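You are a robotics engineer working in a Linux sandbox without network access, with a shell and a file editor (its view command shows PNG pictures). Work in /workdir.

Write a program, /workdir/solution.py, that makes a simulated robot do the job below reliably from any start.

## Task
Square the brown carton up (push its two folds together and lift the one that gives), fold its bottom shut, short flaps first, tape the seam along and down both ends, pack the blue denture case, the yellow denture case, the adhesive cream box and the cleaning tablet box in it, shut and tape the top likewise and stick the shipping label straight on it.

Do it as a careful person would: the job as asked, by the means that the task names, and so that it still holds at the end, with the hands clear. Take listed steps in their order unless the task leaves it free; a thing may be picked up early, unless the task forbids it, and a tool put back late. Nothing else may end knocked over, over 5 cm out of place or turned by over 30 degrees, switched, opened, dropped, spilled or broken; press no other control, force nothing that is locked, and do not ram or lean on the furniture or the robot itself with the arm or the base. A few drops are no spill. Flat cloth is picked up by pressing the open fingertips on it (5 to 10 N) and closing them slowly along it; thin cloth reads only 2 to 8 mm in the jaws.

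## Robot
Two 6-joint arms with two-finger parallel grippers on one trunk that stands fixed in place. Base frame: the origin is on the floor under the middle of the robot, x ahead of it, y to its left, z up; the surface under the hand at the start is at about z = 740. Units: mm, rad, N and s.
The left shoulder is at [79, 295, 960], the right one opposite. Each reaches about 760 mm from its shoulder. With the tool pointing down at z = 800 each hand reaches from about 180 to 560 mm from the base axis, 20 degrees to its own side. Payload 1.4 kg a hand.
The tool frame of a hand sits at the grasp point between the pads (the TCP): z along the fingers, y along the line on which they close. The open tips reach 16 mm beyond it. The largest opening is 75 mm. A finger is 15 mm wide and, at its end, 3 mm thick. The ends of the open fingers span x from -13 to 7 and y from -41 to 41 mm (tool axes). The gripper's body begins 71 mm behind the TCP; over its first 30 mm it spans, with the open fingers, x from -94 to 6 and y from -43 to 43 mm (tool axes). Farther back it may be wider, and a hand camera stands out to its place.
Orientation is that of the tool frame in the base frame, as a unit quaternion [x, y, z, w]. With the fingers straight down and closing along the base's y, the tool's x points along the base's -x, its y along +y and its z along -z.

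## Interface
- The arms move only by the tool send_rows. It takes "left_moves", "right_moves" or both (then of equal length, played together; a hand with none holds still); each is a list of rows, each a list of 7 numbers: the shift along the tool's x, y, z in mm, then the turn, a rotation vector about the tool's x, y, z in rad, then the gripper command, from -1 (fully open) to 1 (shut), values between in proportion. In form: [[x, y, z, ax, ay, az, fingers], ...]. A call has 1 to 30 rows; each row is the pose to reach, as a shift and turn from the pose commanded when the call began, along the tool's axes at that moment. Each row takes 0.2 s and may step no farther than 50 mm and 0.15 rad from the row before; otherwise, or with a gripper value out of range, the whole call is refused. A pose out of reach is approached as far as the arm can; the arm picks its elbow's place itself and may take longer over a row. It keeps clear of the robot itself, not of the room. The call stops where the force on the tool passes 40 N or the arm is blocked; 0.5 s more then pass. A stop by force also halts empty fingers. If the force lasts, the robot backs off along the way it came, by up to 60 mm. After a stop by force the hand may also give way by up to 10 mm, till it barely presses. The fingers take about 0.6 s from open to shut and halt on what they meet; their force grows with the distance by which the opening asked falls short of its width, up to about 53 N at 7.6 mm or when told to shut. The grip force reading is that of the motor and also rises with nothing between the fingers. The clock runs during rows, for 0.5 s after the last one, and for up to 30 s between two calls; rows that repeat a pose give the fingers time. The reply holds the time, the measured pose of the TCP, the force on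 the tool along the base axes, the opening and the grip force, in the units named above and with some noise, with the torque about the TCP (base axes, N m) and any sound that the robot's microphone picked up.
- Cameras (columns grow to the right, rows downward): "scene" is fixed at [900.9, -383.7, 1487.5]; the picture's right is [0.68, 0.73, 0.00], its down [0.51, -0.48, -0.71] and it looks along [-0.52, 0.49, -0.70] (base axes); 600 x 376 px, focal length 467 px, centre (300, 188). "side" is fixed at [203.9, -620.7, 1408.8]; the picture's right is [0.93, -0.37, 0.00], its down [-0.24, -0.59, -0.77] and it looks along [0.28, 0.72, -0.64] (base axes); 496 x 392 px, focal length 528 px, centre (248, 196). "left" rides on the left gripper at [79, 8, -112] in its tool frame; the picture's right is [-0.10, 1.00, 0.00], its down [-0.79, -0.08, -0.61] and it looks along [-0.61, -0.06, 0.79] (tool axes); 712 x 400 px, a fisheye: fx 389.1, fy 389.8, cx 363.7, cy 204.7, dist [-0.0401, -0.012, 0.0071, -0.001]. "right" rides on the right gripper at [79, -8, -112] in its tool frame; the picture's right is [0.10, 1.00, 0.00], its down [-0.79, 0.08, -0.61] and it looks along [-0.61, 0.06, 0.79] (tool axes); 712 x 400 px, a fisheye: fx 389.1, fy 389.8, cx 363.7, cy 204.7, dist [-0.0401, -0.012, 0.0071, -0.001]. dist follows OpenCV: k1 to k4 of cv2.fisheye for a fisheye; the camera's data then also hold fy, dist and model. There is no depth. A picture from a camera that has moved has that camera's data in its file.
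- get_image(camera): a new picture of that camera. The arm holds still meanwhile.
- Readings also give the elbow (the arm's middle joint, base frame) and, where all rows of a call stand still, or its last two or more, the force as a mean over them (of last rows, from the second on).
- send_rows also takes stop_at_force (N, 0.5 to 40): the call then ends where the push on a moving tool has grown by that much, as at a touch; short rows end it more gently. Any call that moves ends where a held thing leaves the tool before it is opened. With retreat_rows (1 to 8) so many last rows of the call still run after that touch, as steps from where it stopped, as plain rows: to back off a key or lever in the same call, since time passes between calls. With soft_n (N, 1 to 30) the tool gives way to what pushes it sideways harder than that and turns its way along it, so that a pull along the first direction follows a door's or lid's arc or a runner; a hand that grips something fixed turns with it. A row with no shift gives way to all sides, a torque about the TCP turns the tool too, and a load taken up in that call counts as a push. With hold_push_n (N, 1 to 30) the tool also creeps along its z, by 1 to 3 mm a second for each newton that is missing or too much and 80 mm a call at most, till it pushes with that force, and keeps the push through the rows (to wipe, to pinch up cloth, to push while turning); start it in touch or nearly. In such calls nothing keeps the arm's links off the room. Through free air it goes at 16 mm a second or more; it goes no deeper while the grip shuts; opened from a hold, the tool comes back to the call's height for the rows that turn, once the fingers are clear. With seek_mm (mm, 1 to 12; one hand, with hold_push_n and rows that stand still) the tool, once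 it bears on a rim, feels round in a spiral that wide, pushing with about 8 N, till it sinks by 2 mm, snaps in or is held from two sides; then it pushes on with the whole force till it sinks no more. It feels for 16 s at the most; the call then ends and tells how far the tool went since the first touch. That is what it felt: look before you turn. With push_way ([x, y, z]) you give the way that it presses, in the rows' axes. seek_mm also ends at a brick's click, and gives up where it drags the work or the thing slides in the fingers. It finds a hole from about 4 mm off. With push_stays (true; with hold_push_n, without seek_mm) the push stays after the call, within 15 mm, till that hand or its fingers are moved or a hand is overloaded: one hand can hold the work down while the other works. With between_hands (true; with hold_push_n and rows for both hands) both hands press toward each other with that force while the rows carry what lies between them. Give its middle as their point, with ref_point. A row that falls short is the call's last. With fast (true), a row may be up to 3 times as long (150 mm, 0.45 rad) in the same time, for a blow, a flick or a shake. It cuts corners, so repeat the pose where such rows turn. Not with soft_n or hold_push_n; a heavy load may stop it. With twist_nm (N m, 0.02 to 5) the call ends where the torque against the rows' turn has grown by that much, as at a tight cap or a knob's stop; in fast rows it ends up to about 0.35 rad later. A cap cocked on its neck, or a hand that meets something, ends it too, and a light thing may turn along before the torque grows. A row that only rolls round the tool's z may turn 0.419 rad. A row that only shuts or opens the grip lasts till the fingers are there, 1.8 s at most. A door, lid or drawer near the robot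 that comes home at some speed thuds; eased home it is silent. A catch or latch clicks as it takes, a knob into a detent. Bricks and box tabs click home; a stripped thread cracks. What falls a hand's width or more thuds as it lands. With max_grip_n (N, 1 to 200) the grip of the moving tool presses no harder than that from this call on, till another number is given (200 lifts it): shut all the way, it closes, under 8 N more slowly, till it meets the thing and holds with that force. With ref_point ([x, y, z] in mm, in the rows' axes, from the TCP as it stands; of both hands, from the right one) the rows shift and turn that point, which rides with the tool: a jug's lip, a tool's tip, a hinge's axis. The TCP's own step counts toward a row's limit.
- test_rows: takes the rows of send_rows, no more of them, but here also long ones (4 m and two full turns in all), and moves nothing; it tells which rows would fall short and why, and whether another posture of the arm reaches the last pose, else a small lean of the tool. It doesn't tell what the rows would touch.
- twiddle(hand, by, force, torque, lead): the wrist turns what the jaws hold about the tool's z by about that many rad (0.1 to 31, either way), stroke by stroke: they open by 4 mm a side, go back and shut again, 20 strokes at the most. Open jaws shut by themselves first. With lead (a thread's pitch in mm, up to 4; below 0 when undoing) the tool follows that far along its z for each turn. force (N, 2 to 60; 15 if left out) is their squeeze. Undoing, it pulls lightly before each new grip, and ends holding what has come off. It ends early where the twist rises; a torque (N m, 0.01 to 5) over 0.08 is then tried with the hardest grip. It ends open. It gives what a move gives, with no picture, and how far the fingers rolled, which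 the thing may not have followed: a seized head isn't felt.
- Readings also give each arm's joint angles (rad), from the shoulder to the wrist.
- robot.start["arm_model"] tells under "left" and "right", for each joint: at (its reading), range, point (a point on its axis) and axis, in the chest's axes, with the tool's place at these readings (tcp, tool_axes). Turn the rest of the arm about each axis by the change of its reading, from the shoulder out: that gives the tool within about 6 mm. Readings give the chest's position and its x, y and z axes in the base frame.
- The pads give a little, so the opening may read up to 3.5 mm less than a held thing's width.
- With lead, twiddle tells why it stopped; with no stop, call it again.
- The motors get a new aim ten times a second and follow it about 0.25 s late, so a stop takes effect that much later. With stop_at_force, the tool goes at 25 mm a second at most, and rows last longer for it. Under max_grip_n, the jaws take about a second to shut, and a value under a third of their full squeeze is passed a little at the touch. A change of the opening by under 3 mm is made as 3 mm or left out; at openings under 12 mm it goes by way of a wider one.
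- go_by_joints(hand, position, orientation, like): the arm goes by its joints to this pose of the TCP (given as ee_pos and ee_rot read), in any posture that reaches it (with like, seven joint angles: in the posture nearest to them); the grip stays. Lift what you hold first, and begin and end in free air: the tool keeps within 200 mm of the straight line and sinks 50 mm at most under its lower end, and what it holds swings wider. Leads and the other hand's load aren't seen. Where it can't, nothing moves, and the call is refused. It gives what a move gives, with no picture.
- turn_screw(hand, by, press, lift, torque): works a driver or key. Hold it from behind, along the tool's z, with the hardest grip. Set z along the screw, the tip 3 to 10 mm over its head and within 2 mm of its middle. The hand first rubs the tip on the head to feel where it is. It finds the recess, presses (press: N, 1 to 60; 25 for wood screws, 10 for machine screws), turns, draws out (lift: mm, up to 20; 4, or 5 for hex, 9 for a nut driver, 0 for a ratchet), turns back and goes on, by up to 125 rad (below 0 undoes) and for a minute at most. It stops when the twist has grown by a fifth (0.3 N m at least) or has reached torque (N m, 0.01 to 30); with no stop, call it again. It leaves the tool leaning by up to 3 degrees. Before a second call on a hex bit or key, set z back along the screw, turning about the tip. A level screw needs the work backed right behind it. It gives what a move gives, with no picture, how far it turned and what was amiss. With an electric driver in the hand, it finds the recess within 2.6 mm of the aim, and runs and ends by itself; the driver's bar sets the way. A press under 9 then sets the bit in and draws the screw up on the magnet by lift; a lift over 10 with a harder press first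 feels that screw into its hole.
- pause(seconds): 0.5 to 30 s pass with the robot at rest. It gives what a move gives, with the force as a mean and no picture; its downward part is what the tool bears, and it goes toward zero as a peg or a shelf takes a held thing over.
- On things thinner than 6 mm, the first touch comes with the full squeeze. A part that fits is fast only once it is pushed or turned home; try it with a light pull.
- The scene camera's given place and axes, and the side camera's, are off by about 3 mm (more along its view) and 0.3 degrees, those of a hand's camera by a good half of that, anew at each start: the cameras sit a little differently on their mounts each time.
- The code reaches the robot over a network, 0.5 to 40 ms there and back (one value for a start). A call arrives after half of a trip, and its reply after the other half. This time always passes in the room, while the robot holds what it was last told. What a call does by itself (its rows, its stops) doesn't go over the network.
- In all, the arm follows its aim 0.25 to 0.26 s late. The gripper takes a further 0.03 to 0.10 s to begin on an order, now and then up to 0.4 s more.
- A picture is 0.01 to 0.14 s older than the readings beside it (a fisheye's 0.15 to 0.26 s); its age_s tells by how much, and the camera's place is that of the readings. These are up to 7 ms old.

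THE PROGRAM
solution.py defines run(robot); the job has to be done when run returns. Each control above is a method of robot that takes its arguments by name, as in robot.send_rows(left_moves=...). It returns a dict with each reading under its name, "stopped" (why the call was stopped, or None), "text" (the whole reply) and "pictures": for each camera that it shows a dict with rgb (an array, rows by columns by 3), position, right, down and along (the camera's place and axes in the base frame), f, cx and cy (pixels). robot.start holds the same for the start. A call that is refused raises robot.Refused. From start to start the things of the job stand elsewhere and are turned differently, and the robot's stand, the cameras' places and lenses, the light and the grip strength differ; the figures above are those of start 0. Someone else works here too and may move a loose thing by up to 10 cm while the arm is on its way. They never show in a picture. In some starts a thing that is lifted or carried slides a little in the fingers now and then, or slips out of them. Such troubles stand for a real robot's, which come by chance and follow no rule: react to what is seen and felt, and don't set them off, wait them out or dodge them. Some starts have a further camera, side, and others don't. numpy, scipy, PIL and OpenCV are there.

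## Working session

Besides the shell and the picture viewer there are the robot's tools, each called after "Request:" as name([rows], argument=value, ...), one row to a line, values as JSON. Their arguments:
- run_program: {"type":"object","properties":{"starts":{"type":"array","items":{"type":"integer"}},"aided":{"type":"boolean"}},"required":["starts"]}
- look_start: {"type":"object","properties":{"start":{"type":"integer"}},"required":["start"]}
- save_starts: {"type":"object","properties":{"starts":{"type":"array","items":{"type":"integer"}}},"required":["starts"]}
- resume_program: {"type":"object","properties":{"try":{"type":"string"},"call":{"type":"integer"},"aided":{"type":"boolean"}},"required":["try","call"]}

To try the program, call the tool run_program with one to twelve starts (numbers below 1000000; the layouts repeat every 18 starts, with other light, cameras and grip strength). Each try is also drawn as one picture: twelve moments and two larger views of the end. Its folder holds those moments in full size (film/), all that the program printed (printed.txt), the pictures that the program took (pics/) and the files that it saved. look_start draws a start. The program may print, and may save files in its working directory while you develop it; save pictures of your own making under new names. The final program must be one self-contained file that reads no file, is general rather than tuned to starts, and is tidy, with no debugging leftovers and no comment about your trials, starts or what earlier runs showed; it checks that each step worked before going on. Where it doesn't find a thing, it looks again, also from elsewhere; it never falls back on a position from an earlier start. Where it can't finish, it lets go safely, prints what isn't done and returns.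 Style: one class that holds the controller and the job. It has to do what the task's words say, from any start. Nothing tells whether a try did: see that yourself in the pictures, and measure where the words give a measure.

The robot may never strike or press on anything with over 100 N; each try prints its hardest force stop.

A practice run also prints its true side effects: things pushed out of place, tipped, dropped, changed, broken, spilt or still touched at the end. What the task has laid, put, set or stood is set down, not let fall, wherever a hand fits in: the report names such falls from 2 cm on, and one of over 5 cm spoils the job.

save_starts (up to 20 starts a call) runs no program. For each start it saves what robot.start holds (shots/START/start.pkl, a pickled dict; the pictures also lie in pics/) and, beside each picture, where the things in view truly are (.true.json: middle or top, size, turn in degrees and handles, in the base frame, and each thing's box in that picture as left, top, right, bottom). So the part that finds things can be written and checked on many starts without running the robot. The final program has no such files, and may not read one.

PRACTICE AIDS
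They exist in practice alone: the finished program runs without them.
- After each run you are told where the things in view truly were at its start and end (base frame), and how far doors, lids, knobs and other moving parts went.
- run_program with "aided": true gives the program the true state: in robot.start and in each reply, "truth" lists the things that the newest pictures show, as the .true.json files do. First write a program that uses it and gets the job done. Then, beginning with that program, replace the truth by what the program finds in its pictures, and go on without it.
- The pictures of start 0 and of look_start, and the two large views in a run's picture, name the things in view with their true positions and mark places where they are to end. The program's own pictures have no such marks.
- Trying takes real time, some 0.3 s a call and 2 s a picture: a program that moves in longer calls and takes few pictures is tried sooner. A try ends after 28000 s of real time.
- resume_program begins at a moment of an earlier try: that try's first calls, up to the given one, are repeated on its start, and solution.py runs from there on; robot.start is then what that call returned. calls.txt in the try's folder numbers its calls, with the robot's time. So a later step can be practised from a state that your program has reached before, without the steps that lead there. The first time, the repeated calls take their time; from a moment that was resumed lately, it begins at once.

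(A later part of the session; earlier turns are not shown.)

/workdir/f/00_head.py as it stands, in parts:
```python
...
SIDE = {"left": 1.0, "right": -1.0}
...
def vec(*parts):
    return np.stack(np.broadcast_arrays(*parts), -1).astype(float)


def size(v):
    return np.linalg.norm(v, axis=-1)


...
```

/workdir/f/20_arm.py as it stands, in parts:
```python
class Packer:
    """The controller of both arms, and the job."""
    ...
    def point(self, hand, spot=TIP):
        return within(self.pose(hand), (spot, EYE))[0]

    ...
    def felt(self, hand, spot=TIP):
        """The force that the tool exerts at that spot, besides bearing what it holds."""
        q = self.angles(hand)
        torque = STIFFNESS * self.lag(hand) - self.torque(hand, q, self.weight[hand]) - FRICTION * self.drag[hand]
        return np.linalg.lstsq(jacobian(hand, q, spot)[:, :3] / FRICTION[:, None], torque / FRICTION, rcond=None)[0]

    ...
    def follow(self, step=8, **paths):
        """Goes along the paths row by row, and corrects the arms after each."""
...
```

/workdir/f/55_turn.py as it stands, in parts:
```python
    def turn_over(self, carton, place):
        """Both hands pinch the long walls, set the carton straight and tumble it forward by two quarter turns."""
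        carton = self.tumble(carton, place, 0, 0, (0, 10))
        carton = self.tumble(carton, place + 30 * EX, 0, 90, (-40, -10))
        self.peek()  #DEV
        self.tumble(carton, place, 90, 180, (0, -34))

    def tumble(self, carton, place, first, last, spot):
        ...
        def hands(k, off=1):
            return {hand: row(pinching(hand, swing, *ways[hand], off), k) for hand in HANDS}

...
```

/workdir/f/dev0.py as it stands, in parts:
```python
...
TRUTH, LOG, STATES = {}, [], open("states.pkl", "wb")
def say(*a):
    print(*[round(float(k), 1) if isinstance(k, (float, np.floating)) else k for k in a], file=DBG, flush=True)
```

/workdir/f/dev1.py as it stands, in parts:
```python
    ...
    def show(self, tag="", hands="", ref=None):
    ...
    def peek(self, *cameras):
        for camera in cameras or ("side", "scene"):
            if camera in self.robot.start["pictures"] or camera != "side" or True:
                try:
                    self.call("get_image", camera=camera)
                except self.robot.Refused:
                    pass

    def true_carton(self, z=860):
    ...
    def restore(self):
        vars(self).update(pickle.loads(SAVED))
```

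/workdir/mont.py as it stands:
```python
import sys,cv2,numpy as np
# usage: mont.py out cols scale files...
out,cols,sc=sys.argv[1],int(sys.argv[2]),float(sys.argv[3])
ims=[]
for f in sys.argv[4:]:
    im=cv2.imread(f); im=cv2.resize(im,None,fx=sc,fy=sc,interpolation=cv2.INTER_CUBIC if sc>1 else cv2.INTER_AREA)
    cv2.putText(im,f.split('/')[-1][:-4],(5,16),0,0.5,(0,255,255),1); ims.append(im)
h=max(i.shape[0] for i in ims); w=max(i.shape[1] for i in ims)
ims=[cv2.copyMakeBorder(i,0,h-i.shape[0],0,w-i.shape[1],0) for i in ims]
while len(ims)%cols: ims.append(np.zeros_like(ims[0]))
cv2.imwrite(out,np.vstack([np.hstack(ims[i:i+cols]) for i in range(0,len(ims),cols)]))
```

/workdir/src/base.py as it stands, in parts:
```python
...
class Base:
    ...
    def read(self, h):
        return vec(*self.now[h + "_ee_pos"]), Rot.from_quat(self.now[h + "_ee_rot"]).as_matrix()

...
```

```bash
cd /workdir && cat f/00_head.py f/05_things.py f/dev0.py
```

```text
"""Builds a flat carton, packs it, tapes it shut and labels it, with two soft arms.

Lengths are in mm, angles in degrees, forces in N. A pose is a pair of a place and axes, a box is a pose with half sizes.
The geometry takes any leading dimensions, so that whole paths, and many candidates for them, are worked out at once.
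"""
import cv2
import numpy as np
from scipy import ndimage
from scipy.spatial.transform import Rotation

rad, deg = np.radians, np.degrees
EX, EY, EZ = EYE = np.eye(3)
HANDS = ("left", "right")
SIDE = {"left": 1.0, "right": -1.0}
OTHER = {"left": "right", "right": "left"}
TABLE = 740.0

JOINT_LOW = np.array([-148, -88, 2, -88, 2, -118.0])
JOINT_HIGH = np.array([173, 118, 175, 88, 178, 118.0])
STIFFNESS = rad([80, 80, 80, 10, 10, 10])  # N m for each degree
FRICTION = np.array([0.35, 1.0, 0.8, 0.09, 0.1, 0.08])
MOST_TORQUE = np.array([5, 6, 5, 2.5, 2.5, 1.2])

# An arm's error: six joint offsets, its shift, its pitch, the wrist's softness, and its camera's shift and turn.
USUAL_ERROR = np.array([0, 0.3, 0, 1.0, 0, 0, 4, -1, -3, -0.8, 0.85, 0, 0, 0, 0, 0, 0])
ERROR_SPREAD = np.array([0.6, 0.5, 0.5, 2.5, 1.5, 1.5, 2.5, 2, 2, 0.3, 0.25, 1.7, 1.7, 1.7, 0.17, 0.17, 0.17])

# Spheres (x, y, z, radius) in the tool's axes; a finger's y counts from its pad.
FINGER = np.array([(-3, 1.5, 14, 2), (5, 1.5, 14, 2), (-10, 3, 4, 3), (4, 3, 4, 3), (-19, 4, -6, 4), (3, 4, -6, 4), (-27, 6, -18, 6),
                   (1, 6, -18, 6), (-35, 8, -30, 8), (-1, 8, -30, 8), (-43, 14, -50, 14), (-7, 14, -50, 14), (-84, 14, -63, 12)])
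PALM = np.array([(x, y, -77, 12) for x in (-83, -44, -5) for y in (-32, 0, 32)] + [(-44, 0, z, 31) for z in (-115, -150, -180)]
                + [(x, 0, -128, 9) for x in (5, 35, 58)] + [(86, 0, -126, 21)])
TIP_SPHERES = 8
TIP, HEEL = np.array([0, 0, 16.0]), np.array([-5, 0, 16.0])
TRUNK = [(np.array([0, 0, 825.0]), EYE, np.array([190, 440, 37.0])), (np.array([0, 0, 1200.0]), EYE, np.array([40, 40, 400.0]))]


def vec(*parts):
    return np.stack(np.broadcast_arrays(*parts), -1).astype(float)


def size(v):
    return np.linalg.norm(v, axis=-1)


def unit(v):
    return v / size(v)[..., None]


def times(amount, v):
    return np.asarray(amount)[..., None] * v


def sin(angle):
    return np.sin(rad(angle))


def cos(angle):
    return np.cos(rad(angle))


def heading(v):
    return deg(np.arctan2(v[..., 1], v[..., 0]))


def wrap(angle, period=360):
    return (angle + period / 2) % period - period / 2


def turn(axis, angle):
    skew, angle = np.cross(EYE, np.asarray(axis)[..., None, :]), np.asarray(angle)[..., None, None]
    return EYE + sin(angle) * skew + (1 - cos(angle)) * (skew @ skew)


def spin(v):
    """The turn about v by its length."""
    return turn(v / (size(v)[..., None] + 1e-12), size(v))


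def spun(axes):
    return deg(Rotation.from_matrix(axes.reshape(-1, 3, 3)).as_rotvec()).reshape(axes.shape[:-1])


def back(axes):
    return np.swapaxes(axes, -1, -2)


def apply(axes, v):
    return (axes @ np.asarray(v, float)[..., None])[..., 0]


def frame(z, y):
    z, y = np.broadcast_arrays(unit(z), y)
    y = unit(y - times((y * z).sum(-1), z))
    return np.stack([np.cross(y, z), y, z], -1)


def leaning(x, y, roll):
    """The tool pointing down, rolled about the vertical and then leant toward x and y."""
    return spin(vec(y, np.negative(x), 0)) @ turn(EZ, roll) @ frame(-EZ, EY)


def within(outer, inner):
    """A pose or box given in the axes of another pose."""
    return (outer[0] + apply(outer[1], inner[0]), outer[1] @ inner[1], *inner[2:])


def inverse(pose):
    return -apply(back(pose[1]), pose[0]), back(pose[1])


def shifted(pose, by):
    return (pose[0] + by, *pose[1:])


def withdrawn(pose, by):
    """The tool drawn back along its fingers."""
    return pose[0] - times(by, pose[1][..., 2]), pose[1]


def tool_at(point, axes, spot=TIP):
    """The pose at which that spot of the tool lies on the point."""
    return point - apply(axes, spot), axes


def rows(path):
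    """The path with as many places as axes, and at least one row."""
    shape = np.broadcast_shapes(path[0].shape[:-1], path[1].shape[:-2], (1,))
    return np.broadcast_to(path[0], shape + (3,)), np.broadcast_to(path[1], shape + (3, 3))


def row(path, index):
    places, axes = rows(path)
    return places[..., index, :], axes[..., index, :, :]


def joined(*paths):
    paths = [rows(path) for path in paths]
    lead = np.broadcast_shapes(*(path[0].shape[:-2] for path in paths))
    return tuple(np.concatenate([np.broadcast_to(path[k], lead + path[k].shape[-2 - k:]) for path in paths], -2 - k) for k in (0, 1))


def least(*values):
    return np.min(np.broadcast_arrays(*values), 0)


def chain(hand, q):
    """The tool's pose, the axes behind joint 4, and the places of shoulder, elbow, joint 4 and wrist."""
    side = SIDE[hand]
    base = turn(EZ, -side * q[..., 0])
    points = [vec(60, 300 * side, 960) + 20 * base[..., 0]]
    for k, link in enumerate(((0, 0, 264), (-60, 0, 245), (0, 0, 74))):
        axes = base @ turn(EY, q[..., 1:k + 2].sum(-1))
        points.append(points[-1] + apply(axes, link))
    tool = axes @ turn(EX, side * (90 - q[..., 4])) @ turn(EZ, -side * q[..., 5])
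    return (points[-1] + apply(tool, (44, 0, 166.3)), tool), axes, points


def solve(hand, pose):
    """The joint angles for a pose, and how much farther the arm could stretch."""
    side, forearm, crook = SIDE[hand], np.hypot(245, 60), deg(np.arctan2(60, 245))
    wrist = pose[0] - apply(pose[1], (44, 0, 166.3)) - vec(60, 300 * side, 960)
    axes = turn(EZ, -heading(wrist)) @ pose[1]
    lean, swing = (heading(axes[..., ::-2, 2]) + 30) % 360 - 30, deg(np.arcsin(np.clip(-axes[..., 1, 2], -1, 1)))
    roll = heading((turn(EX, -swing) @ turn(EY, -lean) @ axes)[..., 0])
    reach = vec(wrist[..., 2] - 74 * cos(lean), size(wrist[..., :2]) - 20 - 74 * sin(lean))
    bend = deg(np.arccos(np.clip((size(reach) ** 2 - 264 ** 2 - forearm ** 2) / (2 * 264 * forearm), -1, 1)))
    upper = heading(reach) - heading(vec(264 + forearm * cos(bend), forearm * sin(bend)))
    q = vec(-side * heading(wrist), upper, bend + crook, lean - upper - bend - crook, 90 - side * swing, -side * roll)
    return q, 264 + forearm - size(reach)


def jacobian(hand, q, spot):
    """For each joint, how a spot of the tool shifts (m) and turns for each rad."""
    tool, axes, (shoulder, elbow, fourth, wrist) = chain(hand, q)
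    side, point = SIDE[hand], tool[0] + apply(tool[1], spot)
    joints = [(-side * EZ, vec(60, 300 * side, 0)), (axes[..., 1], shoulder), (axes[..., 1], elbow), (axes[..., 1], fourth),
              (-side * axes[..., 0], wrist), (-side * tool[1][..., 2], wrist)]
    return np.stack([np.concatenate(np.broadcast_arrays(np.cross(axis, point - at) / 1000, axis), -1) for axis, at in joints], -2)


def sag(q, error):
    """How far the links stand from where the motors read, by their offsets and their weight."""
    lean, swing = q[..., 1:4].sum(-1), q[..., 4] - 90
    wrist = sin(lean) * (0.69 + 0.62 * cos(swing)), 0.62 * sin(swing) * cos(lean)
    elbow = wrist[0] + 4.5 * sin(q[..., 1] + q[..., 2] - 14)
    soft = [error[10] * (0.37 * torque + 0.12 * np.tanh(torque / 0.05)) for torque in wrist]
    return error[:6] + vec(0, 0.03 * (elbow + 7.2 * sin(q[..., 1])), 0.03 * elbow, *soft, 0)


def mounting(error):
    pivot, axes = vec(60, 0, 960), turn(EY, error[9])
    return pivot + error[6:9] - axes @ pivot, axes


def true_pose(hand, q, error):
    return within(mounting(error), chain(hand, q + sag(q, error))[0])


def motor_angles(hand, pose, error):
    """What the motors read at a true pose, and the margin to the nearest limit."""
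    q, spare = solve(hand, within(inverse(mounting(error)), pose))
    q = q - sag(q - error[:6], error)
    return q, np.minimum(np.minimum(q - JOINT_LOW, JOINT_HIGH - q).min(-1), spare / 2)


def box_gap(spheres, box):
    """For each pose and sphere, its distance from the box."""
    local = np.abs((spheres[0] - np.asarray(box[0])[..., None, :]) @ box[1]) - box[2]
    return size(np.maximum(local, 0)) + np.minimum(local.max(-1), 0) - spheres[1]


def sphere_gap(one, other):
    square = (one[0] ** 2).sum(-1)[..., None] + (other[0] ** 2).sum(-1)[..., None, :] - 2 * one[0] @ back(other[0])
    return (np.sqrt(np.maximum(square, 0)) - one[1][:, None] - other[1]).min((-1, -2))


def search(score, *bounds, rounds=8, crowd=96):
    """The parameters within the bounds that score highest, and that score. score gets a column of values for each."""
    low, high = np.array(bounds, float).T
    chance = np.random.default_rng(0)
    tried = chance.uniform(low, high, (4 * crowd, len(low)))
    scores = score(*tried.T[..., None])
    for _ in range(rounds):
        top = np.argsort(-scores)[:crowd // 6]
        tried, scores = tried[top], scores[top]
        parents = tried[chance.integers(len(top), size=crowd) ** 2 // len(top)]
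        spread = (0.7 * tried.std(0) + 0.02 * (high - low)) * chance.uniform(0.1, 1, (crowd, 1))
        new = np.clip(parents + spread * chance.normal(size=parents.shape), low, high)
        tried, scores = np.vstack([tried, new]), np.r_[scores, score(*new.T[..., None])]
    return tried[scores.argmax()], scores.max()


def hinge(facing, angle):
    """The hinge of the upper flap on the wall that faces that way, folded in by the angle: x out of the flap, z to its rim."""
    return within((0, turn(EZ, facing)), (vec(70, 0, 48) if facing % 180 else vec(95, 0, 44.5), turn(EY, np.negative(angle))))


def flap(carton, facing, angle):
    return within(within(carton, hinge(facing, angle)), (vec(0, 0, 35), EYE, vec(1.75, 95 if facing % 180 else 67, 35)))


def on_flap(carton, facing, angle, along, out):
    return within(within(carton, hinge(facing, angle)), (vec(3, along, out), EYE))[0]


def flap_grip(carton, facing, angle, slant, along, out=52):
    """The jaws round a flap, the fingers slanting along its hinge."""
    return within(within(carton, hinge(facing, angle)), (vec(0, along, out), frame(vec(0, sin(slant), -cos(slant)), -EX)))


def body(carton, above=48):
    """The carton's box from the table up to that height over its middle."""
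    below = carton[0][..., 2] - TABLE
    return within(carton, (vec(0, 0, (above - below) / 2), EYE, vec(97, 72, (above + below) / 2)))


# The tape gun's axes: x toward its roller, y toward its roll, z up as it lies.
ROLLER = vec(142, -47, 0)
GUN_WEIGHT = 5.5
GUN_SPHERES = np.array([(x, -15, 0, 18) for x in (-140, -112, -84, -56)] + [(35, 12, 0, 56), (-20, -15, -10, 22), (95, -30, -22, 12), (125, -25, 0, 14)]
                       + [(142, -47, z, 13) for z in (-17, 0, 17)])


def gun_grip(facing):
    """The jaws round the gun's handle, with the hand's camera toward the roller (1) or away from it (-1)."""
    return vec(-52 + 8 * facing, -15, -7), frame(-EZ, -facing * EY)


def gun_on(carton, along, up, slope, across=0, yaw=0, tilt=0):
    """The gun with its roller at that place in the plane of the seam."""
    return within(carton, tool_at(vec(along, across, up), spin(vec(tilt, 0, yaw)) @ frame(EY, vec(-sin(slope), 0, cos(slope))), ROLLER))


import pickle
np.set_printoptions(precision=1, suppress=True, linewidth=200)
DBG = open("dbg.txt", "w")
TRUTH, LOG, STATES = {}, [], open("states.pkl", "wb")


def say(*a):
    print(*[round(float(k), 1) if isinstance(k, (float, np.floating)) else k for k in a], file=DBG, flush=True)
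```

```bash
cd /workdir && cat f/20_arm.py f/dev1.py
```

```text
class Packer:
    """The controller of both arms, and the job."""

    def __init__(self, robot):
        self.robot, self.now = robot, robot.start
        self.error = {hand: USUAL_ERROR for hand in HANDS}
        self.sent = {hand: self.reading(hand) for hand in HANDS}
        self.goal = {hand: self.pose(hand) for hand in HANDS}
        self.opening = {hand: min(self.now[hand + "_opening"], 75) for hand in HANDS}
        self.bias = {hand: np.zeros(6) for hand in HANDS}
        self.drag = {hand: np.zeros(6) for hand in HANDS}
        self.push = {hand: (np.zeros(3), TIP) for hand in HANDS}
        self.rub = {hand: np.zeros(3) for hand in HANDS}
        self.weight = {hand: (np.zeros(3), TIP) for hand in HANDS}
        self.carried = {hand: np.zeros((0, 4)) for hand in HANDS}
        self.things, self.heard = {}, ""

    # The arms

    def call(self, name, **arguments):
        self.now = {**self.now, **getattr(self.robot, name)(**arguments)}
        self.heard += "".join(line for line in self.now["text"].splitlines() if line.startswith("heard"))
        self.noted(name, arguments)  #DEV

    def reading(self, hand):
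        return vec(*self.now[hand + "_ee_pos"]), Rotation.from_quat(self.now[hand + "_ee_rot"]).as_matrix()

    def angles(self, hand):
        return solve(hand, self.reading(hand))[0]

    def lag(self, hand):
        return solve(hand, self.sent[hand])[0] - self.angles(hand)

    def link_angles(self, hand):
        """The motors' angles, less what the gears give under the load."""
        lag = self.lag(hand)
        return self.angles(hand) - 0.04 * lag - vec(0.12, 0, 0, 0, 0, 0) * np.tanh(10 * lag)

    def pose(self, hand):
        return true_pose(hand, self.link_angles(hand), self.error[hand])

    def point(self, hand, spot=TIP):
        return within(self.pose(hand), (spot, EYE))[0]

    def torque(self, hand, q, load):
        return apply(jacobian(hand, q, load[1])[..., :3], load[0])

    def felt(self, hand, spot=TIP):
        """The force that the tool exerts at that spot, besides bearing what it holds."""
        q = self.angles(hand)
        torque = STIFFNESS * self.lag(hand) - self.torque(hand, q, self.weight[hand]) - FRICTION * self.drag[hand]
        return np.linalg.lstsq(jacobian(hand, q, spot)[:, :3] / FRICTION[:, None], torque / FRICTION, rcond=None)[0]

    def resume(self, hand):
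        """Makes the pose where the hand stands its command again."""
        place, axes = self.sent[hand] = self.reading(hand)
        try:
            self.call("go_by_joints", hand=hand, position=place.tolist(), orientation=Rotation.from_matrix(axes).as_quat().tolist())
        except self.robot.Refused:
            pass
        self.goal[hand], self.bias[hand] = self.pose(hand), np.zeros(6)

    def send(self, paths, **options):
        """Plays the paths' rows, each led by as much as friction and loads hold the arm back."""
        commands = {}
        for hand, path in paths.items():
            q = motor_angles(hand, joined(self.goal[hand], path), self.error[hand])[0]
            drags = []
            for change in np.diff(q, axis=0):
                self.drag[hand] = np.clip(self.drag[hand] + change / 0.2, -1, 1)
                drags.append(self.drag[hand])
            before = solve(hand, self.sent[hand])[0]
            loads = self.weight[hand], (self.push[hand][0] + self.rub[hand], self.push[hand][1])
            lead = self.bias[hand] + sum(self.torque(hand, q, load) for load in loads) / STIFFNESS
            lead += 0.7 * FRICTION / STIFFNESS * np.array(drags[:1] + drags)
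            lead += times(np.linspace(1, 0, len(q)) ** 2, before - q[0] - lead[0])
            commands[hand], self.goal[hand] = np.clip(q + lead, JOINT_LOW + 0.3, JOINT_HIGH - 0.3), row(path, -1)
        poses = [chain(hand, q)[0] for hand, q in commands.items()]
        strides = np.max([np.maximum(size(np.diff(p, axis=0)) / 45, size(spun(back(R[:-1]) @ R[1:])) / 8) for p, R in poses], 0)
        marks = np.concatenate([k + np.arange(1, n + 1) / n for k, n in enumerate(strides.astype(int) + 1)])
        for part in np.array_split(marks, -(-len(marks) // 30)):
            moves = {}
            for hand, q in commands.items():
                path = chain(hand, vec(*(np.interp(part, np.arange(len(q)), joint) for joint in q.T)))[0]
                place, axes = within(inverse(self.sent[hand]), path)
                moves[hand + "_moves"] = np.c_[place, rad(spun(axes)), np.full(len(part), 1 - self.opening[hand] / 37.5)].tolist()
                self.sent[hand] = row(path, -1)
            self.call("send_rows", **moves, **options)
            if self.now["stopped"] or "out of reach" in self.now["text"]:
                for hand in paths:
                    self.resume(hand)
                return False
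        return True

    def spaced(self, paths, step):
        """The paths from the hands' goals on, with equal numbers of rows at most one step apart."""
        count = max(len(rows(path)[0]) for path in paths.values())
        ways = {hand: joined(self.goal[hand], row(path, np.minimum(np.arange(count), len(rows(path)[0]) - 1))) for hand, path in paths.items()}
        legs = {hand: (np.diff(p, axis=0), spun(R[1:] @ back(R[:-1]))) for hand, (p, R) in ways.items()}
        steps = np.max([np.maximum(size(shift) / step, size(swing) / min(step / 2.5, 7)) for shift, swing in legs.values()], 0).astype(int) + 1
        leg, share = np.repeat(np.arange(count), steps), np.concatenate([np.arange(1, n + 1) / n for n in steps])
        return {hand: (p[leg] + times(share, legs[hand][0][leg]), spin(times(share, legs[hand][1][leg])) @ R[leg]) for hand, (p, R) in ways.items()}

    def move(self, step=15, **paths):
        return self.send(self.spaced(paths, step))

    def correct(self, hand):
        """Leads the arm on by what it still lacks of its goal; while it pushes, only by a force across the push."""
        q, (force, spot) = self.link_angles(hand), self.push[hand]
        lack = motor_angles(hand, self.goal[hand], self.error[hand])[0] - q
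        if force.any():
            motion, plane = jacobian(hand, q, spot)[:, :3], np.linalg.svd(force[None])[2][1:]
            motion = motion @ plane.T
            rub = plane @ self.rub[hand] + 0.7 * np.linalg.solve(motion.T @ (motion / STIFFNESS[:, None]), lack @ motion)
            self.rub[hand] = rub @ plane / max(1, size(rub) / 12)
        else:
            torque = STIFFNESS * (self.bias[hand] + 0.8 * lack)
            self.bias[hand] = torque / max(1, *np.abs(torque / MOST_TORQUE)) / STIFFNESS

    def settle(self, *hands, rounds=2):
        for _ in range(rounds):
            for hand in hands:
                self.correct(hand)
            self.send({hand: self.goal[hand] for hand in hands})

    def follow(self, step=8, **paths):
        """Goes along the paths row by row, and corrects the arms after each."""
        paths = self.spaced(paths, step)
        for k in range(len(next(iter(paths.values()))[0])):
            if not self.send({hand: row(path, k) for hand, path in paths.items()}):
                return False
            for hand in paths:
                self.correct(hand)
        return True

    def press(self, hand, force, spot=TIP):
        self.push[hand] = np.array(force, float), spot

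    def relax(self, *hands):
        for hand in hands:
            self.push[hand], self.rub[hand], self.bias[hand] = (np.zeros(3), TIP), np.zeros(3), np.zeros(6)

    def jaws(self, hand, opening, **options):
        self.opening[hand] = opening
        self.send({hand: row(self.goal[hand], [0] * 5)}, **options)
        return self.now[hand + "_opening"]

    # Keeping clear

    def spheres(self, hand, path, opening=0):
        """Spheres that cover the arm along a path, the fingertips first, and its margin to the limits."""
        path = rows(path)
        q, margin = motor_angles(hand, path, self.error[hand])
        finger = FINGER + (0, opening / 2, 0, 0)
        tool = np.vstack([np.stack([finger, finger * (1, -1, 1, 1)], 1).reshape(-1, 4), PALM, self.carried[hand]])
        _, axes, (shoulder, elbow, fourth, wrist) = chain(hand, q + self.error[hand][:6])
        forearm = -230 * (axes @ turn(EY, -q[..., 3]))[..., 2]
        arm = [(wrist - 62 * axes[..., 0], 42), ((wrist + fourth) / 2 - 45 * axes[..., 0], 30), (elbow, 48), (0.4 * shoulder + 0.6 * elbow, 38)]
        arm += [(fourth + share * forearm, 43) for share in np.linspace(0, 1, 5)]
        links = np.stack([centre for centre, _ in arm], -2) + self.error[hand][6:9]
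        centres = np.concatenate([path[0][..., None, :] + tool[:, :3] @ back(path[1]), links], -2)
        return centres, np.r_[tool[:, 3], [radius for _, radius in arm]], margin

    def standing(self, hand):
        return self.spheres(hand, self.goal[hand], self.opening[hand])

    def room(self, *without):
        return TRUNK + [box for name, box in self.things.items() if name not in without]

    def gaps(self, spheres, boxes, arms=(), table=TABLE):
        """For each pose, the least distance from the limits, the table, the boxes and other arms."""
        return least(2.5 * spheres[2], (spheres[0][..., 2] - spheres[1]).min(-1) - table,
                     *(box_gap(spheres, box).min(-1) for box in boxes), *(sphere_gap(spheres, arm) - 6 for arm in arms))

    def slant_gaps(self, spheres, *boxes):
        """The same for boxes that the fingertips touch: near the tips, a small distance counts for more."""
        share = np.clip(size(spheres[0] - spheres[0][..., :4, :].mean(-2, keepdims=True)) / 150, 0.05, 1)
        return least(*((box_gap(spheres, box) / share)[..., TIP_SPHERES:].min(-1) for box in boxes))

    def travel(self, hand, pose, opening=None, boxes=None):
        """Goes through free air, along a curve of the joints that keeps clear of everything."""
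        opening = self.opening[hand] if opening is None else opening
        boxes, other = self.room() if boxes is None else boxes, [self.standing(OTHER[hand])]
        first, last = motor_angles(hand, joined(self.goal[hand], pose), self.error[hand])[0]

        def curve(bulge, count=19):
            t, bulge = np.linspace(0, 1, count)[:, None], vec(*bulge)
            q = first + (last - first) * t + 3 * t * (1 - t) * ((1 - t) * bulge[..., :6] + t * bulge[..., 6:])
            return true_pose(hand, np.clip(q, JOINT_LOW, JOINT_HIGH), self.error[hand])

        def score(*bulge):
            path = curve(bulge)
            gaps = self.gaps(self.spheres(hand, path, max(opening, self.opening[hand])), boxes, other)
            run = np.cumsum(size(np.diff(path[0], axis=-2, prepend=path[0][..., :1, :])), -1)
            wanted = least(35, gaps[..., :1] + run / 4, gaps[..., -1:] + (run[..., -1:] - run) / 4)
            return (gaps - wanted).min(-1) - np.abs(vec(*bulge)).sum((-1, -2)) / 25 - run[..., -1] / 100

        bulge, best = np.zeros(12), score(*np.zeros((12, 1, 1)))[0]
        for reach in (20, 45, 80):
            if best < -9 - reach / 10:
                bulge, best = max((bulge, best), search(score, *[(-reach, reach)] * 12, crowd=48, rounds=10), key=lambda found: found[1])
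        say("travel", hand, round(best), self.gaps(self.spheres(hand, curve(bulge), opening), boxes, other)[::3].round()) if best < -15 else 0  #DEV
        self.relax(hand)
        self.opening[hand] = opening
        path = curve(bulge, 41)
        count = int(np.maximum(size(np.diff(path[0], axis=0)) / 28, size(spun(path[1][1:] @ back(path[1][:-1]))) / 6).sum()) + 3
        return self.send({hand: row(curve(bulge, count), slice(1, None))})

    def noted(self, name, arguments):
        self.calls = getattr(self, "calls", 0) + 1
        pickle.dump((self.calls, pickle.dumps({"was": {k: v for k, v in self.now.items() if k not in ("pictures", "text")}, **{k: v for k, v in vars(self).items() if k not in ("robot", "now", "views", "was") and not callable(v)}})), STATES)
        STATES.flush()
        for t in self.now.get("truth") or []:
            TRUTH[t["name"].replace("brown carton ", "")] = t
        extra = [l for l in self.now["text"].split("\n") if l and not l.startswith(("time", "left_", "right_", "chest", "left joints", "right joints", "stops so far"))]
        if extra == ["heard: rip"]:
            print("rip%d" % self.calls, end=" ", file=DBG, flush=True)
        elif extra and name != "get_image":
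            say("TEXT", self.calls, *extra)

    def show(self, tag="", hands="", ref=None):
        T = {t["name"].replace("brown carton ", ""): t for t in self.now.get("truth") or []}
        out = [self.calls, tag] + ["".join(w[0] for w in n.split()).replace("f", "F", n.startswith("front")) + "=%d" % t["now"] for n, t in sorted(T.items())
                                   if "now" in t and "door" not in n and "back wall" != n != "right wall" and abs(t["now"]) > 1.5]
        if "inside" in T:
            out += [T["inside"]["top"], "%d" % T["inside"]["yaw"]]
        if "brown carton" in T:
            out += ["t%d" % T["brown carton"]["tilt"]]
        for h in HANDS:
            if h[0] in hands:
                p, R = self.pose(h)
                spot = self.push[h][1]
                G = EYE if ref is None else ref[1]
                out += ["|" + h[0], (self.point(h, spot) - (0 if ref is None else ref[0])) @ G, "e", (self.point(h, spot) - within(self.goal[h], (spot, EYE))[0]) @ G,
                        size(spun(R @ self.goal[h][1].T)), "F", self.felt(h, spot) @ G]
        say(*out)

    def peek(self, *cameras):
        for camera in cameras or ("side", "scene"):
            if camera in self.robot.start["pictures"] or camera != "side" or True:
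                try:
                    self.call("get_image", camera=camera)
                except self.robot.Refused:
                    pass

    def true_carton(self, z=860):
        for n in ("inside", "brown carton", "left wall", "right wall"):
            TRUTH.pop(n, None)
        self.peek()
        T = TRUTH
        if "inside" in T:
            c, X = vec(*T["inside"]["top"]), turn(EZ, T["inside"]["yaw"]) @ EX
            c = c + X * 70 * sin(90 - T.get("left wall", T.get("right wall", {"now": 90}))["now"])
        else:
            l, r = vec(*T["left wall"]["centre"]), vec(*T["right wall"]["centre"])
            c, X = (l + r) / 2, unit(l - r)
        c[2] = z
        return c, turn(EZ, heading(X if X[1] + X[0] > 0 else -X))

    def start5(self):
        self.error = {"left": vec(-0.3, 0.4, -0.2, 3.7, -0.5, 0.9, 13.2, 1.1, -4.3, -0.8, 1, -0.1, -0.6, 0.5, -0.1, -0.1, 0.0),
                      "right": vec(-0.1, 1.1, -0.7, 2.6, -0.6, 0.9, 10.2, -2.0, -3.5, -1.2, 1, -2.7, -1.0, 0, 0, 0, 0)}
        for n, c, s, yaw in (("blue", (568, 219, 758), (78, 58, 36), -82), ("yellow", (569, 84, 758), (78, 58, 36), 11), ("cream", (366, -171, 752), (105, 30, 24), 144),
                             ("tablets", (573, -31, 757), (70, 45, 34), -102), ("feeder", (543, -159, 778), (120, 144, 76), -86), ("gun", (418, 395, 769), (307, 125, 58), 9)):
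            self.things[n] = vec(*c), turn(EZ, yaw), vec(*s) / 2
        self.things["wall"] = within((vec(395, 111, 740), turn(EZ, 4)), (vec(0, 885, 400), EYE, vec(2000, 500, 1000)))
        self.things["leaflet"] = within((vec(395, 111, 740), turn(EZ, 4)), (vec(380, 0, 130), EYE, vec(100, 400, 135)))
        for h in HANDS:
            self.resume(h)

    def restore(self):
        vars(self).update(pickle.loads(SAVED))
```

```bash
cd /workdir && cat f/55_turn.py x4.py m.sh d.sh p.sh
```

```text
    def turn_over(self, carton, place):
        """Both hands pinch the long walls, set the carton straight and tumble it forward by two quarter turns."""
        carton = self.tumble(carton, place, 0, 0, (0, 10))
        carton = self.tumble(carton, place + 30 * EX, 0, 90, (-40, -10))
        self.peek()  #DEV
        self.tumble(carton, place, 90, 180, (0, -34))

    def tumble(self, carton, place, first, last, spot):
        room, share, yaw = self.room("carton"), np.linspace(0, 1, 7), heading(carton[1][:, 1]) - 90
        pitches = first + share * (last - first)
        places = carton[0] + times(share, place - carton[0])
        places[:, 2] = TABLE + 97 * sin(pitches) + np.maximum(119 * cos(pitches), -50 * cos(pitches))
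        places[1:-1, 2] += 8

        def carrying(swing):
            return places, turn(EZ, yaw + share * (swing - yaw)) @ turn(EY, pitches)

        def pinching(hand, swing, cone, aim, off=0):
            point, axes = within(carrying(swing), (vec(spot[0], SIDE[hand] * (72 + off), spot[1]), turn(EY, aim - first - (pitches - first) / 6)))
            return tool_at(point, axes @ turn(EX, SIDE[hand] * (90 - cone)))

        def score(swing, *ways):
            arms = [self.spheres(hand, pinching(hand, swing, *way)) for hand, way in zip(HANDS, (ways[:2], ways[2:]))]
            return least(self.gaps(arms[0], room, arms[1:]), self.gaps(arms[1], room), 35).min(-1) - (ways[0] + ways[2] + 4 * abs(swing - straight))[:, 0] / 10

        straight = heading(place - 60 * EX) / 2
        (swing, *ways), best = search(score, (-25, 25), *[(20, 38), (85, 180)] * 2, crowd=64)
        say("tumble", vec(swing, *ways), best)  #DEV
        path, ways = carrying(swing), dict(zip(HANDS, (ways[:2], ways[2:])))

        def hands(k, off=1):
            return {hand: row(pinching(hand, swing, *ways[hand], off), k) for hand in HANDS}

        self.things["carton"] = within(row(path, 0), (vec(0, 0, -35), EYE, vec(97, 72, 85)))
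        for hand, pose in hands(0, 30).items():
            self.travel(hand, pose, 0)
        self.follow(15, **hands(0, 12))
        self.settle(*HANDS, rounds=1)
        self.move(4, **hands(0))
        self.show("near", "lr", row(path, 0))  #DEV
        for k in range(7):
            for hand in HANDS:
                self.press(hand, -7 * SIDE[hand] * path[1][k, :, 1])
            self.follow(20, **hands(k))
            self.show("turn %d" % k, "lr", row(path, k)); say("    pitch", pitches[k], TRUTH.get("brown carton", {}).get("foot_top_z"), within(row(path, k), (vec(0, 0, 42), EYE))[0])  #DEV
        self.relax(*HANDS)
        self.move(**hands([-1] * 3))
        self.move(6, **hands(-1, 30))
        self.things["carton"] = within(row(path, -1), (vec(0, 0, -35), EYE, vec(97, 72, 85)))
        return row(path, -1)


def run(robot):
    b = Packer(robot); b.restore()
    b.turn_over(b.true_carton(859), vec(385, 45, 790))
    b.peek(); b.show("end")
#!/bin/bash
# dev build: m.sh exp.py [run call]   (with run and call, b.restore() takes up the controller's state of that moment)
cd /workdir; cat f/0*.py f/dev0.py f/1*.py f/2*.py f/dev1.py f/[3-8]*.py "$1" > solution.py 2>/dev/null
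[ -n "$2" ] && python3 - "$2" "$3" >> solution.py <<'PY'
import pickle, sys, glob
f = open(glob.glob('runs/%s*/states.pkl' % sys.argv[1])[0], 'rb')
while True:
    n, state = pickle.load(f)
    if n == int(sys.argv[2]):
        print("\nSAVED =", repr(state)); break
PY
python3 -m py_compile solution.py
#!/bin/bash
d=$(ls -d /workdir/runs/*/ | sort | tail -${2:-1}); for x in $d; do echo $x; sed -E 's/  +/ /g; s/\.0([], ])/\1/g; s/\.([] ])/\1/g; s/\[ /[/g; s/ \]/]/g; s/, / /g' $x/dbg.txt | cut -c1-${1:-200}; done
#!/bin/bash
# p.sh n cols scale : montage of the last n pictures of the latest run
d=$(ls -d /workdir/runs/*/ | sort | tail -1); python3 /workdir/mont.py /workdir/v/a.png ${2:-3} ${3:-0.9} $(ls $d/pics/*${4}.png | sort -V | tail -$1)
```

Request:
resume_program(try="056_start5", call=384, aided=true)

```text
start 5: the program ran to its end; ended at 545 s after 69 calls; force stops 0; side effects: pk carton back bottom is still touched; picture: runs/062_start5/film.png
truly, at the start (base frame, mm): blue denture case middle [568.0, 219.0, 758.0], turned -82.0 degrees; brown carton inside top [348.0, 178.0, 813.0], turned -86.0 degrees; yellow denture case middle [569.0, 84.0, 758.0], turned 11.0 degrees; adhesive cream box middle [366.0, -171.0, 752.0], turned 144.0 degrees; cleaning tablet box middle [573.0, -31.0, 757.0], turned -102.0 degrees; shipping label middle [530.0, -160.0, 815.0], turned -86.0 degrees; brown carton left bottom flap middle [308.0, 200.0, 748.0], turned to 0.0 degrees (shut 90.0, open 0.0); brown carton left wall middle [388.0, 206.0, 748.0], turned to 2.0 degrees (shut 90.0, open 0.0); brown carton front bottom flap middle [306.0, 175.0, 742.0], turned to 0.0 degrees (shut 90.0, open 0.0); brown carton left top flap middle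 [468.0, 211.0, 748.0], turned to 0.0 degrees (shut 90.0, open 0.0); brown carton front top flap middle [474.0, 187.0, 742.0], turned to 0.0 degrees (shut 90.0, open 0.0); brown carton back bottom flap middle [316.0, 35.0, 751.0], turned to 0.0 degrees (shut 90.0, open 0.0); brown carton back wall middle [400.0, 41.0, 751.0], turned to 178.0 degrees (shut 90.0, open 0.0); red tape gun middle [418.0, 395.0, 769.0], turned 9.0 degrees; brown carton right bottom flap middle [322.0, 10.0, 744.0], turned to -0.0 degrees (shut 90.0, open 0.0); brown carton right wall middle [402.0, 16.0, 744.0], turned to 2.0 degrees (shut 90.0, open 0.0)
truly, at the end (base frame, mm): brown carton middle [277.0, 52.0, 869.0], turned -153.0 degrees; blue denture case middle [568.0, 218.0, 758.0], turned -82.0 degrees; brown carton inside top [312.0, -15.0, 903.0], turned -153.0 degrees; yellow denture case middle [569.0, 84.0, 758.0], turned 11.0 degrees; adhesive cream box middle [366.0, -171.0, 752.0], turned 144.0 degrees; cleaning tablet box middle [573.0, -31.0, 757.0], turned -102.0 degrees; shipping label middle [530.0, -160.0, 815.0], turned -86.0 degrees; brown carton back bottom flap middle [323.0, -50.0, 905.0], turned to 90.3 degrees (shut 90.0, open 0.0); brown carton left bottom flap middle [363.0, 13.0, 905.0], turned to 90.0 degrees (shut 90.0, open 0.0); brown carton back wall middle [337.0, -77.0, 854.0], turned to 92.7 degrees (shut 90.0, open 0.0); brown carton left wall middle [393.0, 32.0, 861.0], turned to 87.3 degrees (shut 90.0, open 0.0); brown carton front bottom flap middle [296.0, 16.0, 913.0], turned to 90.1 degrees (shut 90.0, open 0.0); brown carton left top flap middle [393.0, 41.0, 782.0], turned to -6.8 degrees (shut 90.0, open 0.0); brown carton right bottom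 flap middle [255.0, -46.0, 905.0], turned to 90.0 degrees (shut 90.0, open 0.0); brown carton back top flap middle [328.0, -60.0, 773.0], turned to 17.2 degrees (shut 90.0, open 0.0); brown carton right wall middle [221.0, -57.0, 861.0], turned to 87.3 degrees (shut 90.0, open 0.0)
truly, parts that move: brown carton left bottom flap turns from 90 (shut) to 0 (open) degrees: 0 at the start, 0 to 90 on the way, 90 at the end; brown carton left wall turns from 90 (shut) to 0 (open) degrees: 2 at the start, 2 to 87.3 on the way, 87.3 at the end; brown carton front bottom flap turns from 90 (shut) to 0 (open) degrees: 0 at the start, 0 to 90.2 on the way, 90.1 at the end; brown carton left top flap turns from 90 (shut) to 0 (open) degrees: 0 at the start, -6.8 to 3.1 on the way, -6.8 at the end; brown carton front top flap turns from 90 (shut) to 0 (open) degrees: 0 at the start, 0 to 0 on the way, 0 at the end; brown carton back bottom flap turns from 90 (shut) to 0 (open) degrees: 0 at the start, 0 to 90.3 on the way, 90.3 at the end; brown carton back wall turns from 90 (shut) to 0 (open) degrees: 178 at the start, 92.7 to 178 on the way, 92.7 at the end; brown carton right bottom flap turns from 90 (shut) to 0 (open) degrees: -0 at the start, -0 to 90 on the way, 90 at the end
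```

```bash
cd /workdir && ./d.sh 260 | sed -E 's/ [a-zA-Z]bf=(90|89)//g; s/ e \[[^]]*\] [0-9.]*//g'; ./p.sh 4 4 0.8
```

```text
/workdir/runs/062_start5/
tumble [4 27.8 176.1 20 146.7] 30.2
392 near btf=8 lw=87 [384 28 901] -148 t90 |l [-1.3 73.4 9.3] F [-0.1 0.5 0.6] |r [-1.4 -76.7 7.4] F [-0.1 -0.3 0.6]
393 turn 0 btf=8 lw=87 [385 28 902] -149 t89 |l [-0.3 72.8 9.1] F [-0.2 -6.2 0.6] |r [-2.1 -74.9 10.4] F [-0.3 5.9 0.6]
 pitch 0 [811 907] [381.2 27.3 901]
394 turn 1 btf=8 lw=87 [387 32 904] -153 t89 |l [-0.5 72.8 9.3] F [-0.1 -8.8 -0.5] |r [0.5 -75.3 4.3] F [-0.7 5.6 1.2]
 pitch 0 [811 909] [381.8 30.2 909]
395 turn 2 btf=8 lw=87 [388 34 906] -158 t89 |l [-0.5 72.8 11.4] F [0.1 -8.4 -0.1] |r [0.7 -75.6 7.3] F [-0.9 6 1.6]
 pitch 0 [813 912] [382.5 33.2 909]
396 turn 3 btf=8 lw=87 [389 39 907] -164 t86 |l [-0.2 72.8 7.3] F [-0.3 -6.1 0.7] |r [-0.4 -75 12] F [0.5 6.7 1.3]
 pitch 0 [811 909] [383.1 36.1 909]
397 turn 4 btf=8 lw=87 [389 41 909] -168 t86 |l [0.2 72.3 8.8] F [-0.5 -6.6 0.3] |r [-1.5 -75.1 12.7] F [-0.1 6.1 0.5]
 pitch 0 [813 911] [383.7 39.1 909]
398 turn 5 btf=8 lw=87 [391 42 907] -173 t87 |l [-0.2 71.5 10.5] F [-0.3 -6.4 0.6] |r [0 -76.5 10.1] F [0.4 6.8 0.3]
 pitch 0 [813 910] [384.4 42 909]
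399 turn 6 btf=8 lw=87 [391 43 902] -177 t89 |l [0.4 71 10.6] F [-0.5 -6.4 0.1] |r [0 -76.6 10.6] F [0.6 6.8 1.1]
 pitch 0 [811 907] [385 45 901]
tumble [-2.3 20 124 28.7 126] 24.3
407 near btf=8 lw=87 [392 46 901] -177 t90 |l [-42.3 75.4 -12.2] F [0.6 -1.3 1.3] |r [-38.3 -73.8 -9.7] F [0.6 1.9 -1.1]
408 turn 0 btf=8 lw=87 [393 46 901] -177 t90 |l [-41.4 74.2 -12.1] F [-0.2 -6.9 -1.1] |r [-37.5 -72.9 -9.1] F [-0.2 7.3 -0.7]
 pitch 0 [811 907] [385 45 901]
411 turn 1 btf=8 lw=87 [415 47 921] -176 t92 |l [-39.1 75 -9.2] F [-0.1 -8.7 0.2] |r [-39.4 -72.6 -13] F [-1.4 6.4 -0]
 pitch 15 [810 958] [400.9 45.6 928.6]
413 turn 2 btf=8 lw=87 [427 48 925] -176 t93 |l [-40.8 74.9 -8.8] F [-0.2 -8.3 0.6] |r [-41.3 -73 -13.3] F [-0.8 8.1 0.5]
 pitch 30 [801 985] [416 45.7 935.9]
415 turn 3 btf=8 lw=87 [322 36 901] 178 t90 |l [-46.1 66.5 -9.4] F [-0 -1.4 -0.3] |r [-51.7 -57.6 -6.4] F [-0.1 -0.5 -0.4]
 pitch 45 [811 907] [429.7 45.5 930.4]
417 turn 4 btf=8 lw=87 [322 36 901] 178 t90 |l [-41.8 66.3 -9.1] F [1 -1.6 0.3] |r [-39.3 -62.2 -8.9] F [-0.1 -0.1 -0.3]
 pitch 60 [811 907] [441.4 44.9 912.5]
419 turn 5 btf=8 lw=87 [323 36 901] 178 t90 |l [-39.8 66.5 -9.6] F [1 -2.2 1.3] |r [-41.1 -59.7 -9.8] F [0.3 -0.4 -0.1]
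 pitch 75 [811 907] [450.6 44.1 883.4]
421 turn 6 btf=6 lw=87 [339 37 909] 178 t90 |l [-39.6 64.6 -10.3] F [-0.1 -1 0.2] |r [-72.5 -58.3 -5.4] F [8.5 1.5 -0.6]
 pitch 90 [810 925] [457 43.3 837]
tumble [-18.9 35.4 116.2 29.8 122.5] 19.3
431 near btf=16 ltf=2 lw=87 [337 -19 911] -147 t94 |l [-0.6 72.7 -32.8] F [-0.6 -0.4 0.1] |r [-75.2 -60.5 -3.7] F [21.6 7 1.7]
432 turn 0 btf=18 ltf=1 lw=87 [325 -6 900] -145 t92 |l [-5.1 57.7 -45] F [0.4 -0.1 -1.1] |r [-68.8 -45.7 -17.5] F [18.7 1.2 -2.3]
 pitch 90 [813 909] [457 43.3 837]
TEXT 434 right hand out of reach approached as far as the arm can: row 1 (row 1: the arm would meet the robot's body; short by 8 mm and 0.07 rad)
436 turn 1 btf=8 lw=87 [312 13 901] -149 t90 |l [4.5 58.9 -36.2] F [0.7 -1.4 1.3] |r [-54.3 -45.2 -24.8] F [1.7 -0.5 -0]
 pitch 105 [811 907] [450.4 41.4 843.8]
441 turn 2 btf=11 lw=87 [308 9 900] -151 t90 |l [1.7 63.7 -34.2] F [-0.3 0 0.1] |r [-42.3 -54.3 -35.7] F [12.2 -0.8 4.1]
 pitch 120 [811 907] [441 40.1 836]
443 turn 3 btf=10 lw=87 [306 12 901] -153 t90 |l [-2.1 62.7 -32.2] F [-0.4 -0 0] |r [-37.8 -53.9 -44.1] F [10.6 -0.4 7]
 pitch 135 [811 907] [429.2 39.6 822.2]
445 turn 4 btf=9 lw=87 [305 13 901] -153 t90 |l [-2.4 61.4 -32.6] F [-0.7 0.1 -0.3] |r [-36.9 -51.7 -58.3] F [9.4 1.5 12]
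 pitch 150 [811 907] [415.4 40.2 803.4]
447 turn 5 btf=6 lw=87 [303 16 901] -153 t90 |l [-3.3 59.5 -31.9] F [0.1 -0.1 -0.2] |r [-30.4 -47.3 -80.6] F [5.6 2.4 17.1]
 pitch 165 [811 907] [400.4 42 780.8]
449 turn 6 btf=8 lw=87 [316 20 907] -153 t90 |l [-4.5 56.7 -32.1] F [-0.2 0 -0.2] |r [-24.9 -39 -111.8] F [-0.1 3.2 24.5]
 pitch 180 [810 921] [385 45 748]
453 end btf=17 ltf=-6 lw=87 [312 -15 903] -153 t96
```

View /workdir/v/a.png

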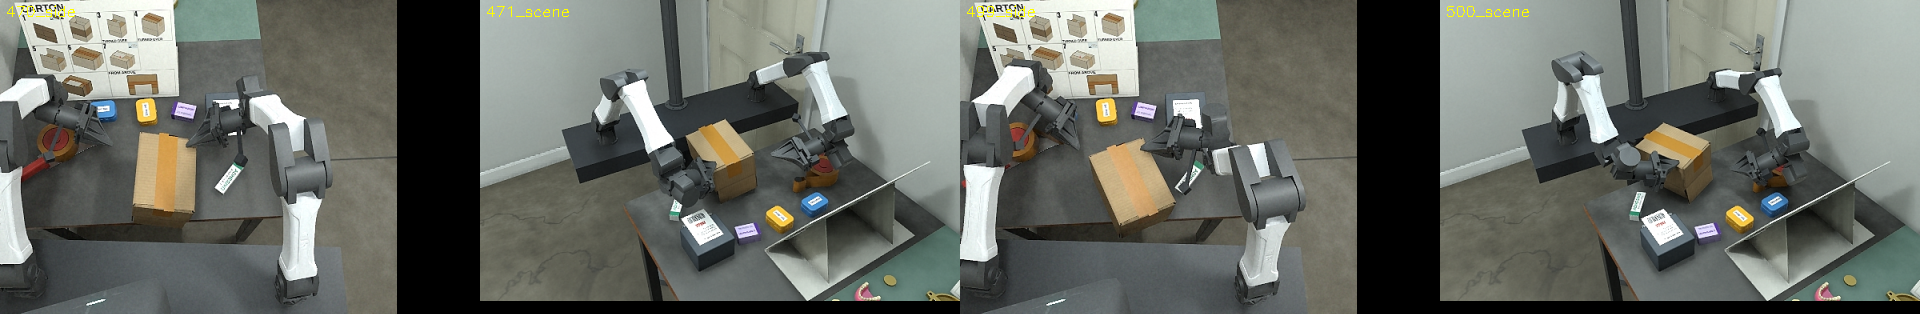

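```bash
cd /workdir && python3 - <<'E'
s=open('f/55_turn.py').read()
s=s.replace("""        carton = self.tumble(carton, place, 0, 0, (0, 10))
""","""        carton = self.tumble(carton, place, 0, 0, (0, 10))
        carton = self.true_carton(859)  #DEV
""")
s=s.replace("-7 * SIDE[hand]","-10 * SIDE[hand]")
s=s.replace("""            self.show("turn %d" % k""","""            if size(self.point("left") - self.point("right")) < 135: raise SystemExit  #DEV
            self.show("turn %d" % k""")
s=s.replace("self.follow(20, **hands(k))","self.follow(12, **hands(k))")
open('f/55_turn.py','w').write(s)
open('x4.py','w').write('''

def run(robot):
    b = Packer(robot); b.restore()
    noted = b.noted
    def n2(name, a):
        noted(name, a)
        if b.push["left"][0].any() and "brown carton" in TRUTH:
            say("   .", b.calls, TRUTH["brown carton"].get("foot_top_z"), TRUTH["inside"]["top"], b.point("left"), b.point("right"), b.felt("left"), b.felt("right"))
    b.noted = n2
    try:
        b.turn_over(b.true_carton(859), vec(385, 45, 790))
    except SystemExit:
        pass
    b.peek(); b.show("end")
''')
E
./m.sh x4.py 056 384 && python3 fake.py 383 28 33 859 | tail -3; cat fake.py
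```

```text
tumble [  4.   28.8 178.4  20.  144.2] 30.1
2 s
"""Runs solution.py against an ideal robot: fake.py [x y psi]"""
import sys, json, time, numpy as np
from scipy.spatial.transform import Rotation as Rot
class Fake:
    Refused = KeyError
    def __init__(s, poses, truth=()):
        s.P = poses; s.truth = list(truth); s.start = s.reply()
    def reply(s):
        r = dict(stopped=None, text="", pictures={c: None for c in ("left", "right", "scene", "side")}, truth=s.truth)
        for h, (p, R) in s.P.items():
            r.update({h + "_ee_pos": list(p), h + "_ee_rot": list(Rot.from_matrix(R).as_quat()), h + "_opening": 20.0, h + "_contact_force": [0, 0, 0]})
        return r
    def send_rows(s, left_moves=None, right_moves=None, **k):
        for h, m in (("left", left_moves), ("right", right_moves)):
            if m:
                a = np.vstack([np.zeros(7), m]); assert len(m) <= 30 and np.linalg.norm(np.diff(a[:, :3], axis=0), axis=1).max() < 50
                assert (Rot.from_rotvec(a[1:, 3:6]) * Rot.from_rotvec(a[:-1, 3:6]).inv()).magnitude().max() < .15
                p, R = s.P[h]; s.P[h] = p + R @ m[-1][:3], R @ Rot.from_rotvec(m[-1][3:6]).as_matrix()
        return s.reply()
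    def go_by_joints(s, hand, position, orientation, **k):
        s.P[hand] = np.array(position), Rot.from_quat(orientation).as_matrix(); return s.reply()
    def pause(s, **k): return s.reply()
    def get_image(s, **k): return s.reply()
if __name__ == "__main__":
    import solution as S
    S.DBG = sys.stdout
    S.Packer.show = lambda *a, **k: None
    c = [float(a) for a in sys.argv[1:]] or (359, 91, 92, 860)
    S.Packer.true_carton = lambda b, z=860: (S.vec(c[0], c[1], c[3]), S.turn(S.EZ, c[2]))
    T = json.load(open('shots/5/pics/000_scene.true.json')); t = time.time()
    R = (Fake({"left": (S.vec(330, 300, 1000), S.leaning(20, 0, 0)), "right": (S.vec(300, -250, 1000), S.leaning(20, 0, 0))}, T if isinstance(T, list) else T['things']))
    if hasattr(S, 'SAVED'):
        import pickle; R.P = dict(pickle.loads(S.SAVED)['sent']); R.start = R.reply()
    S.run(R)
    print(round(time.time() - t), 's')
```

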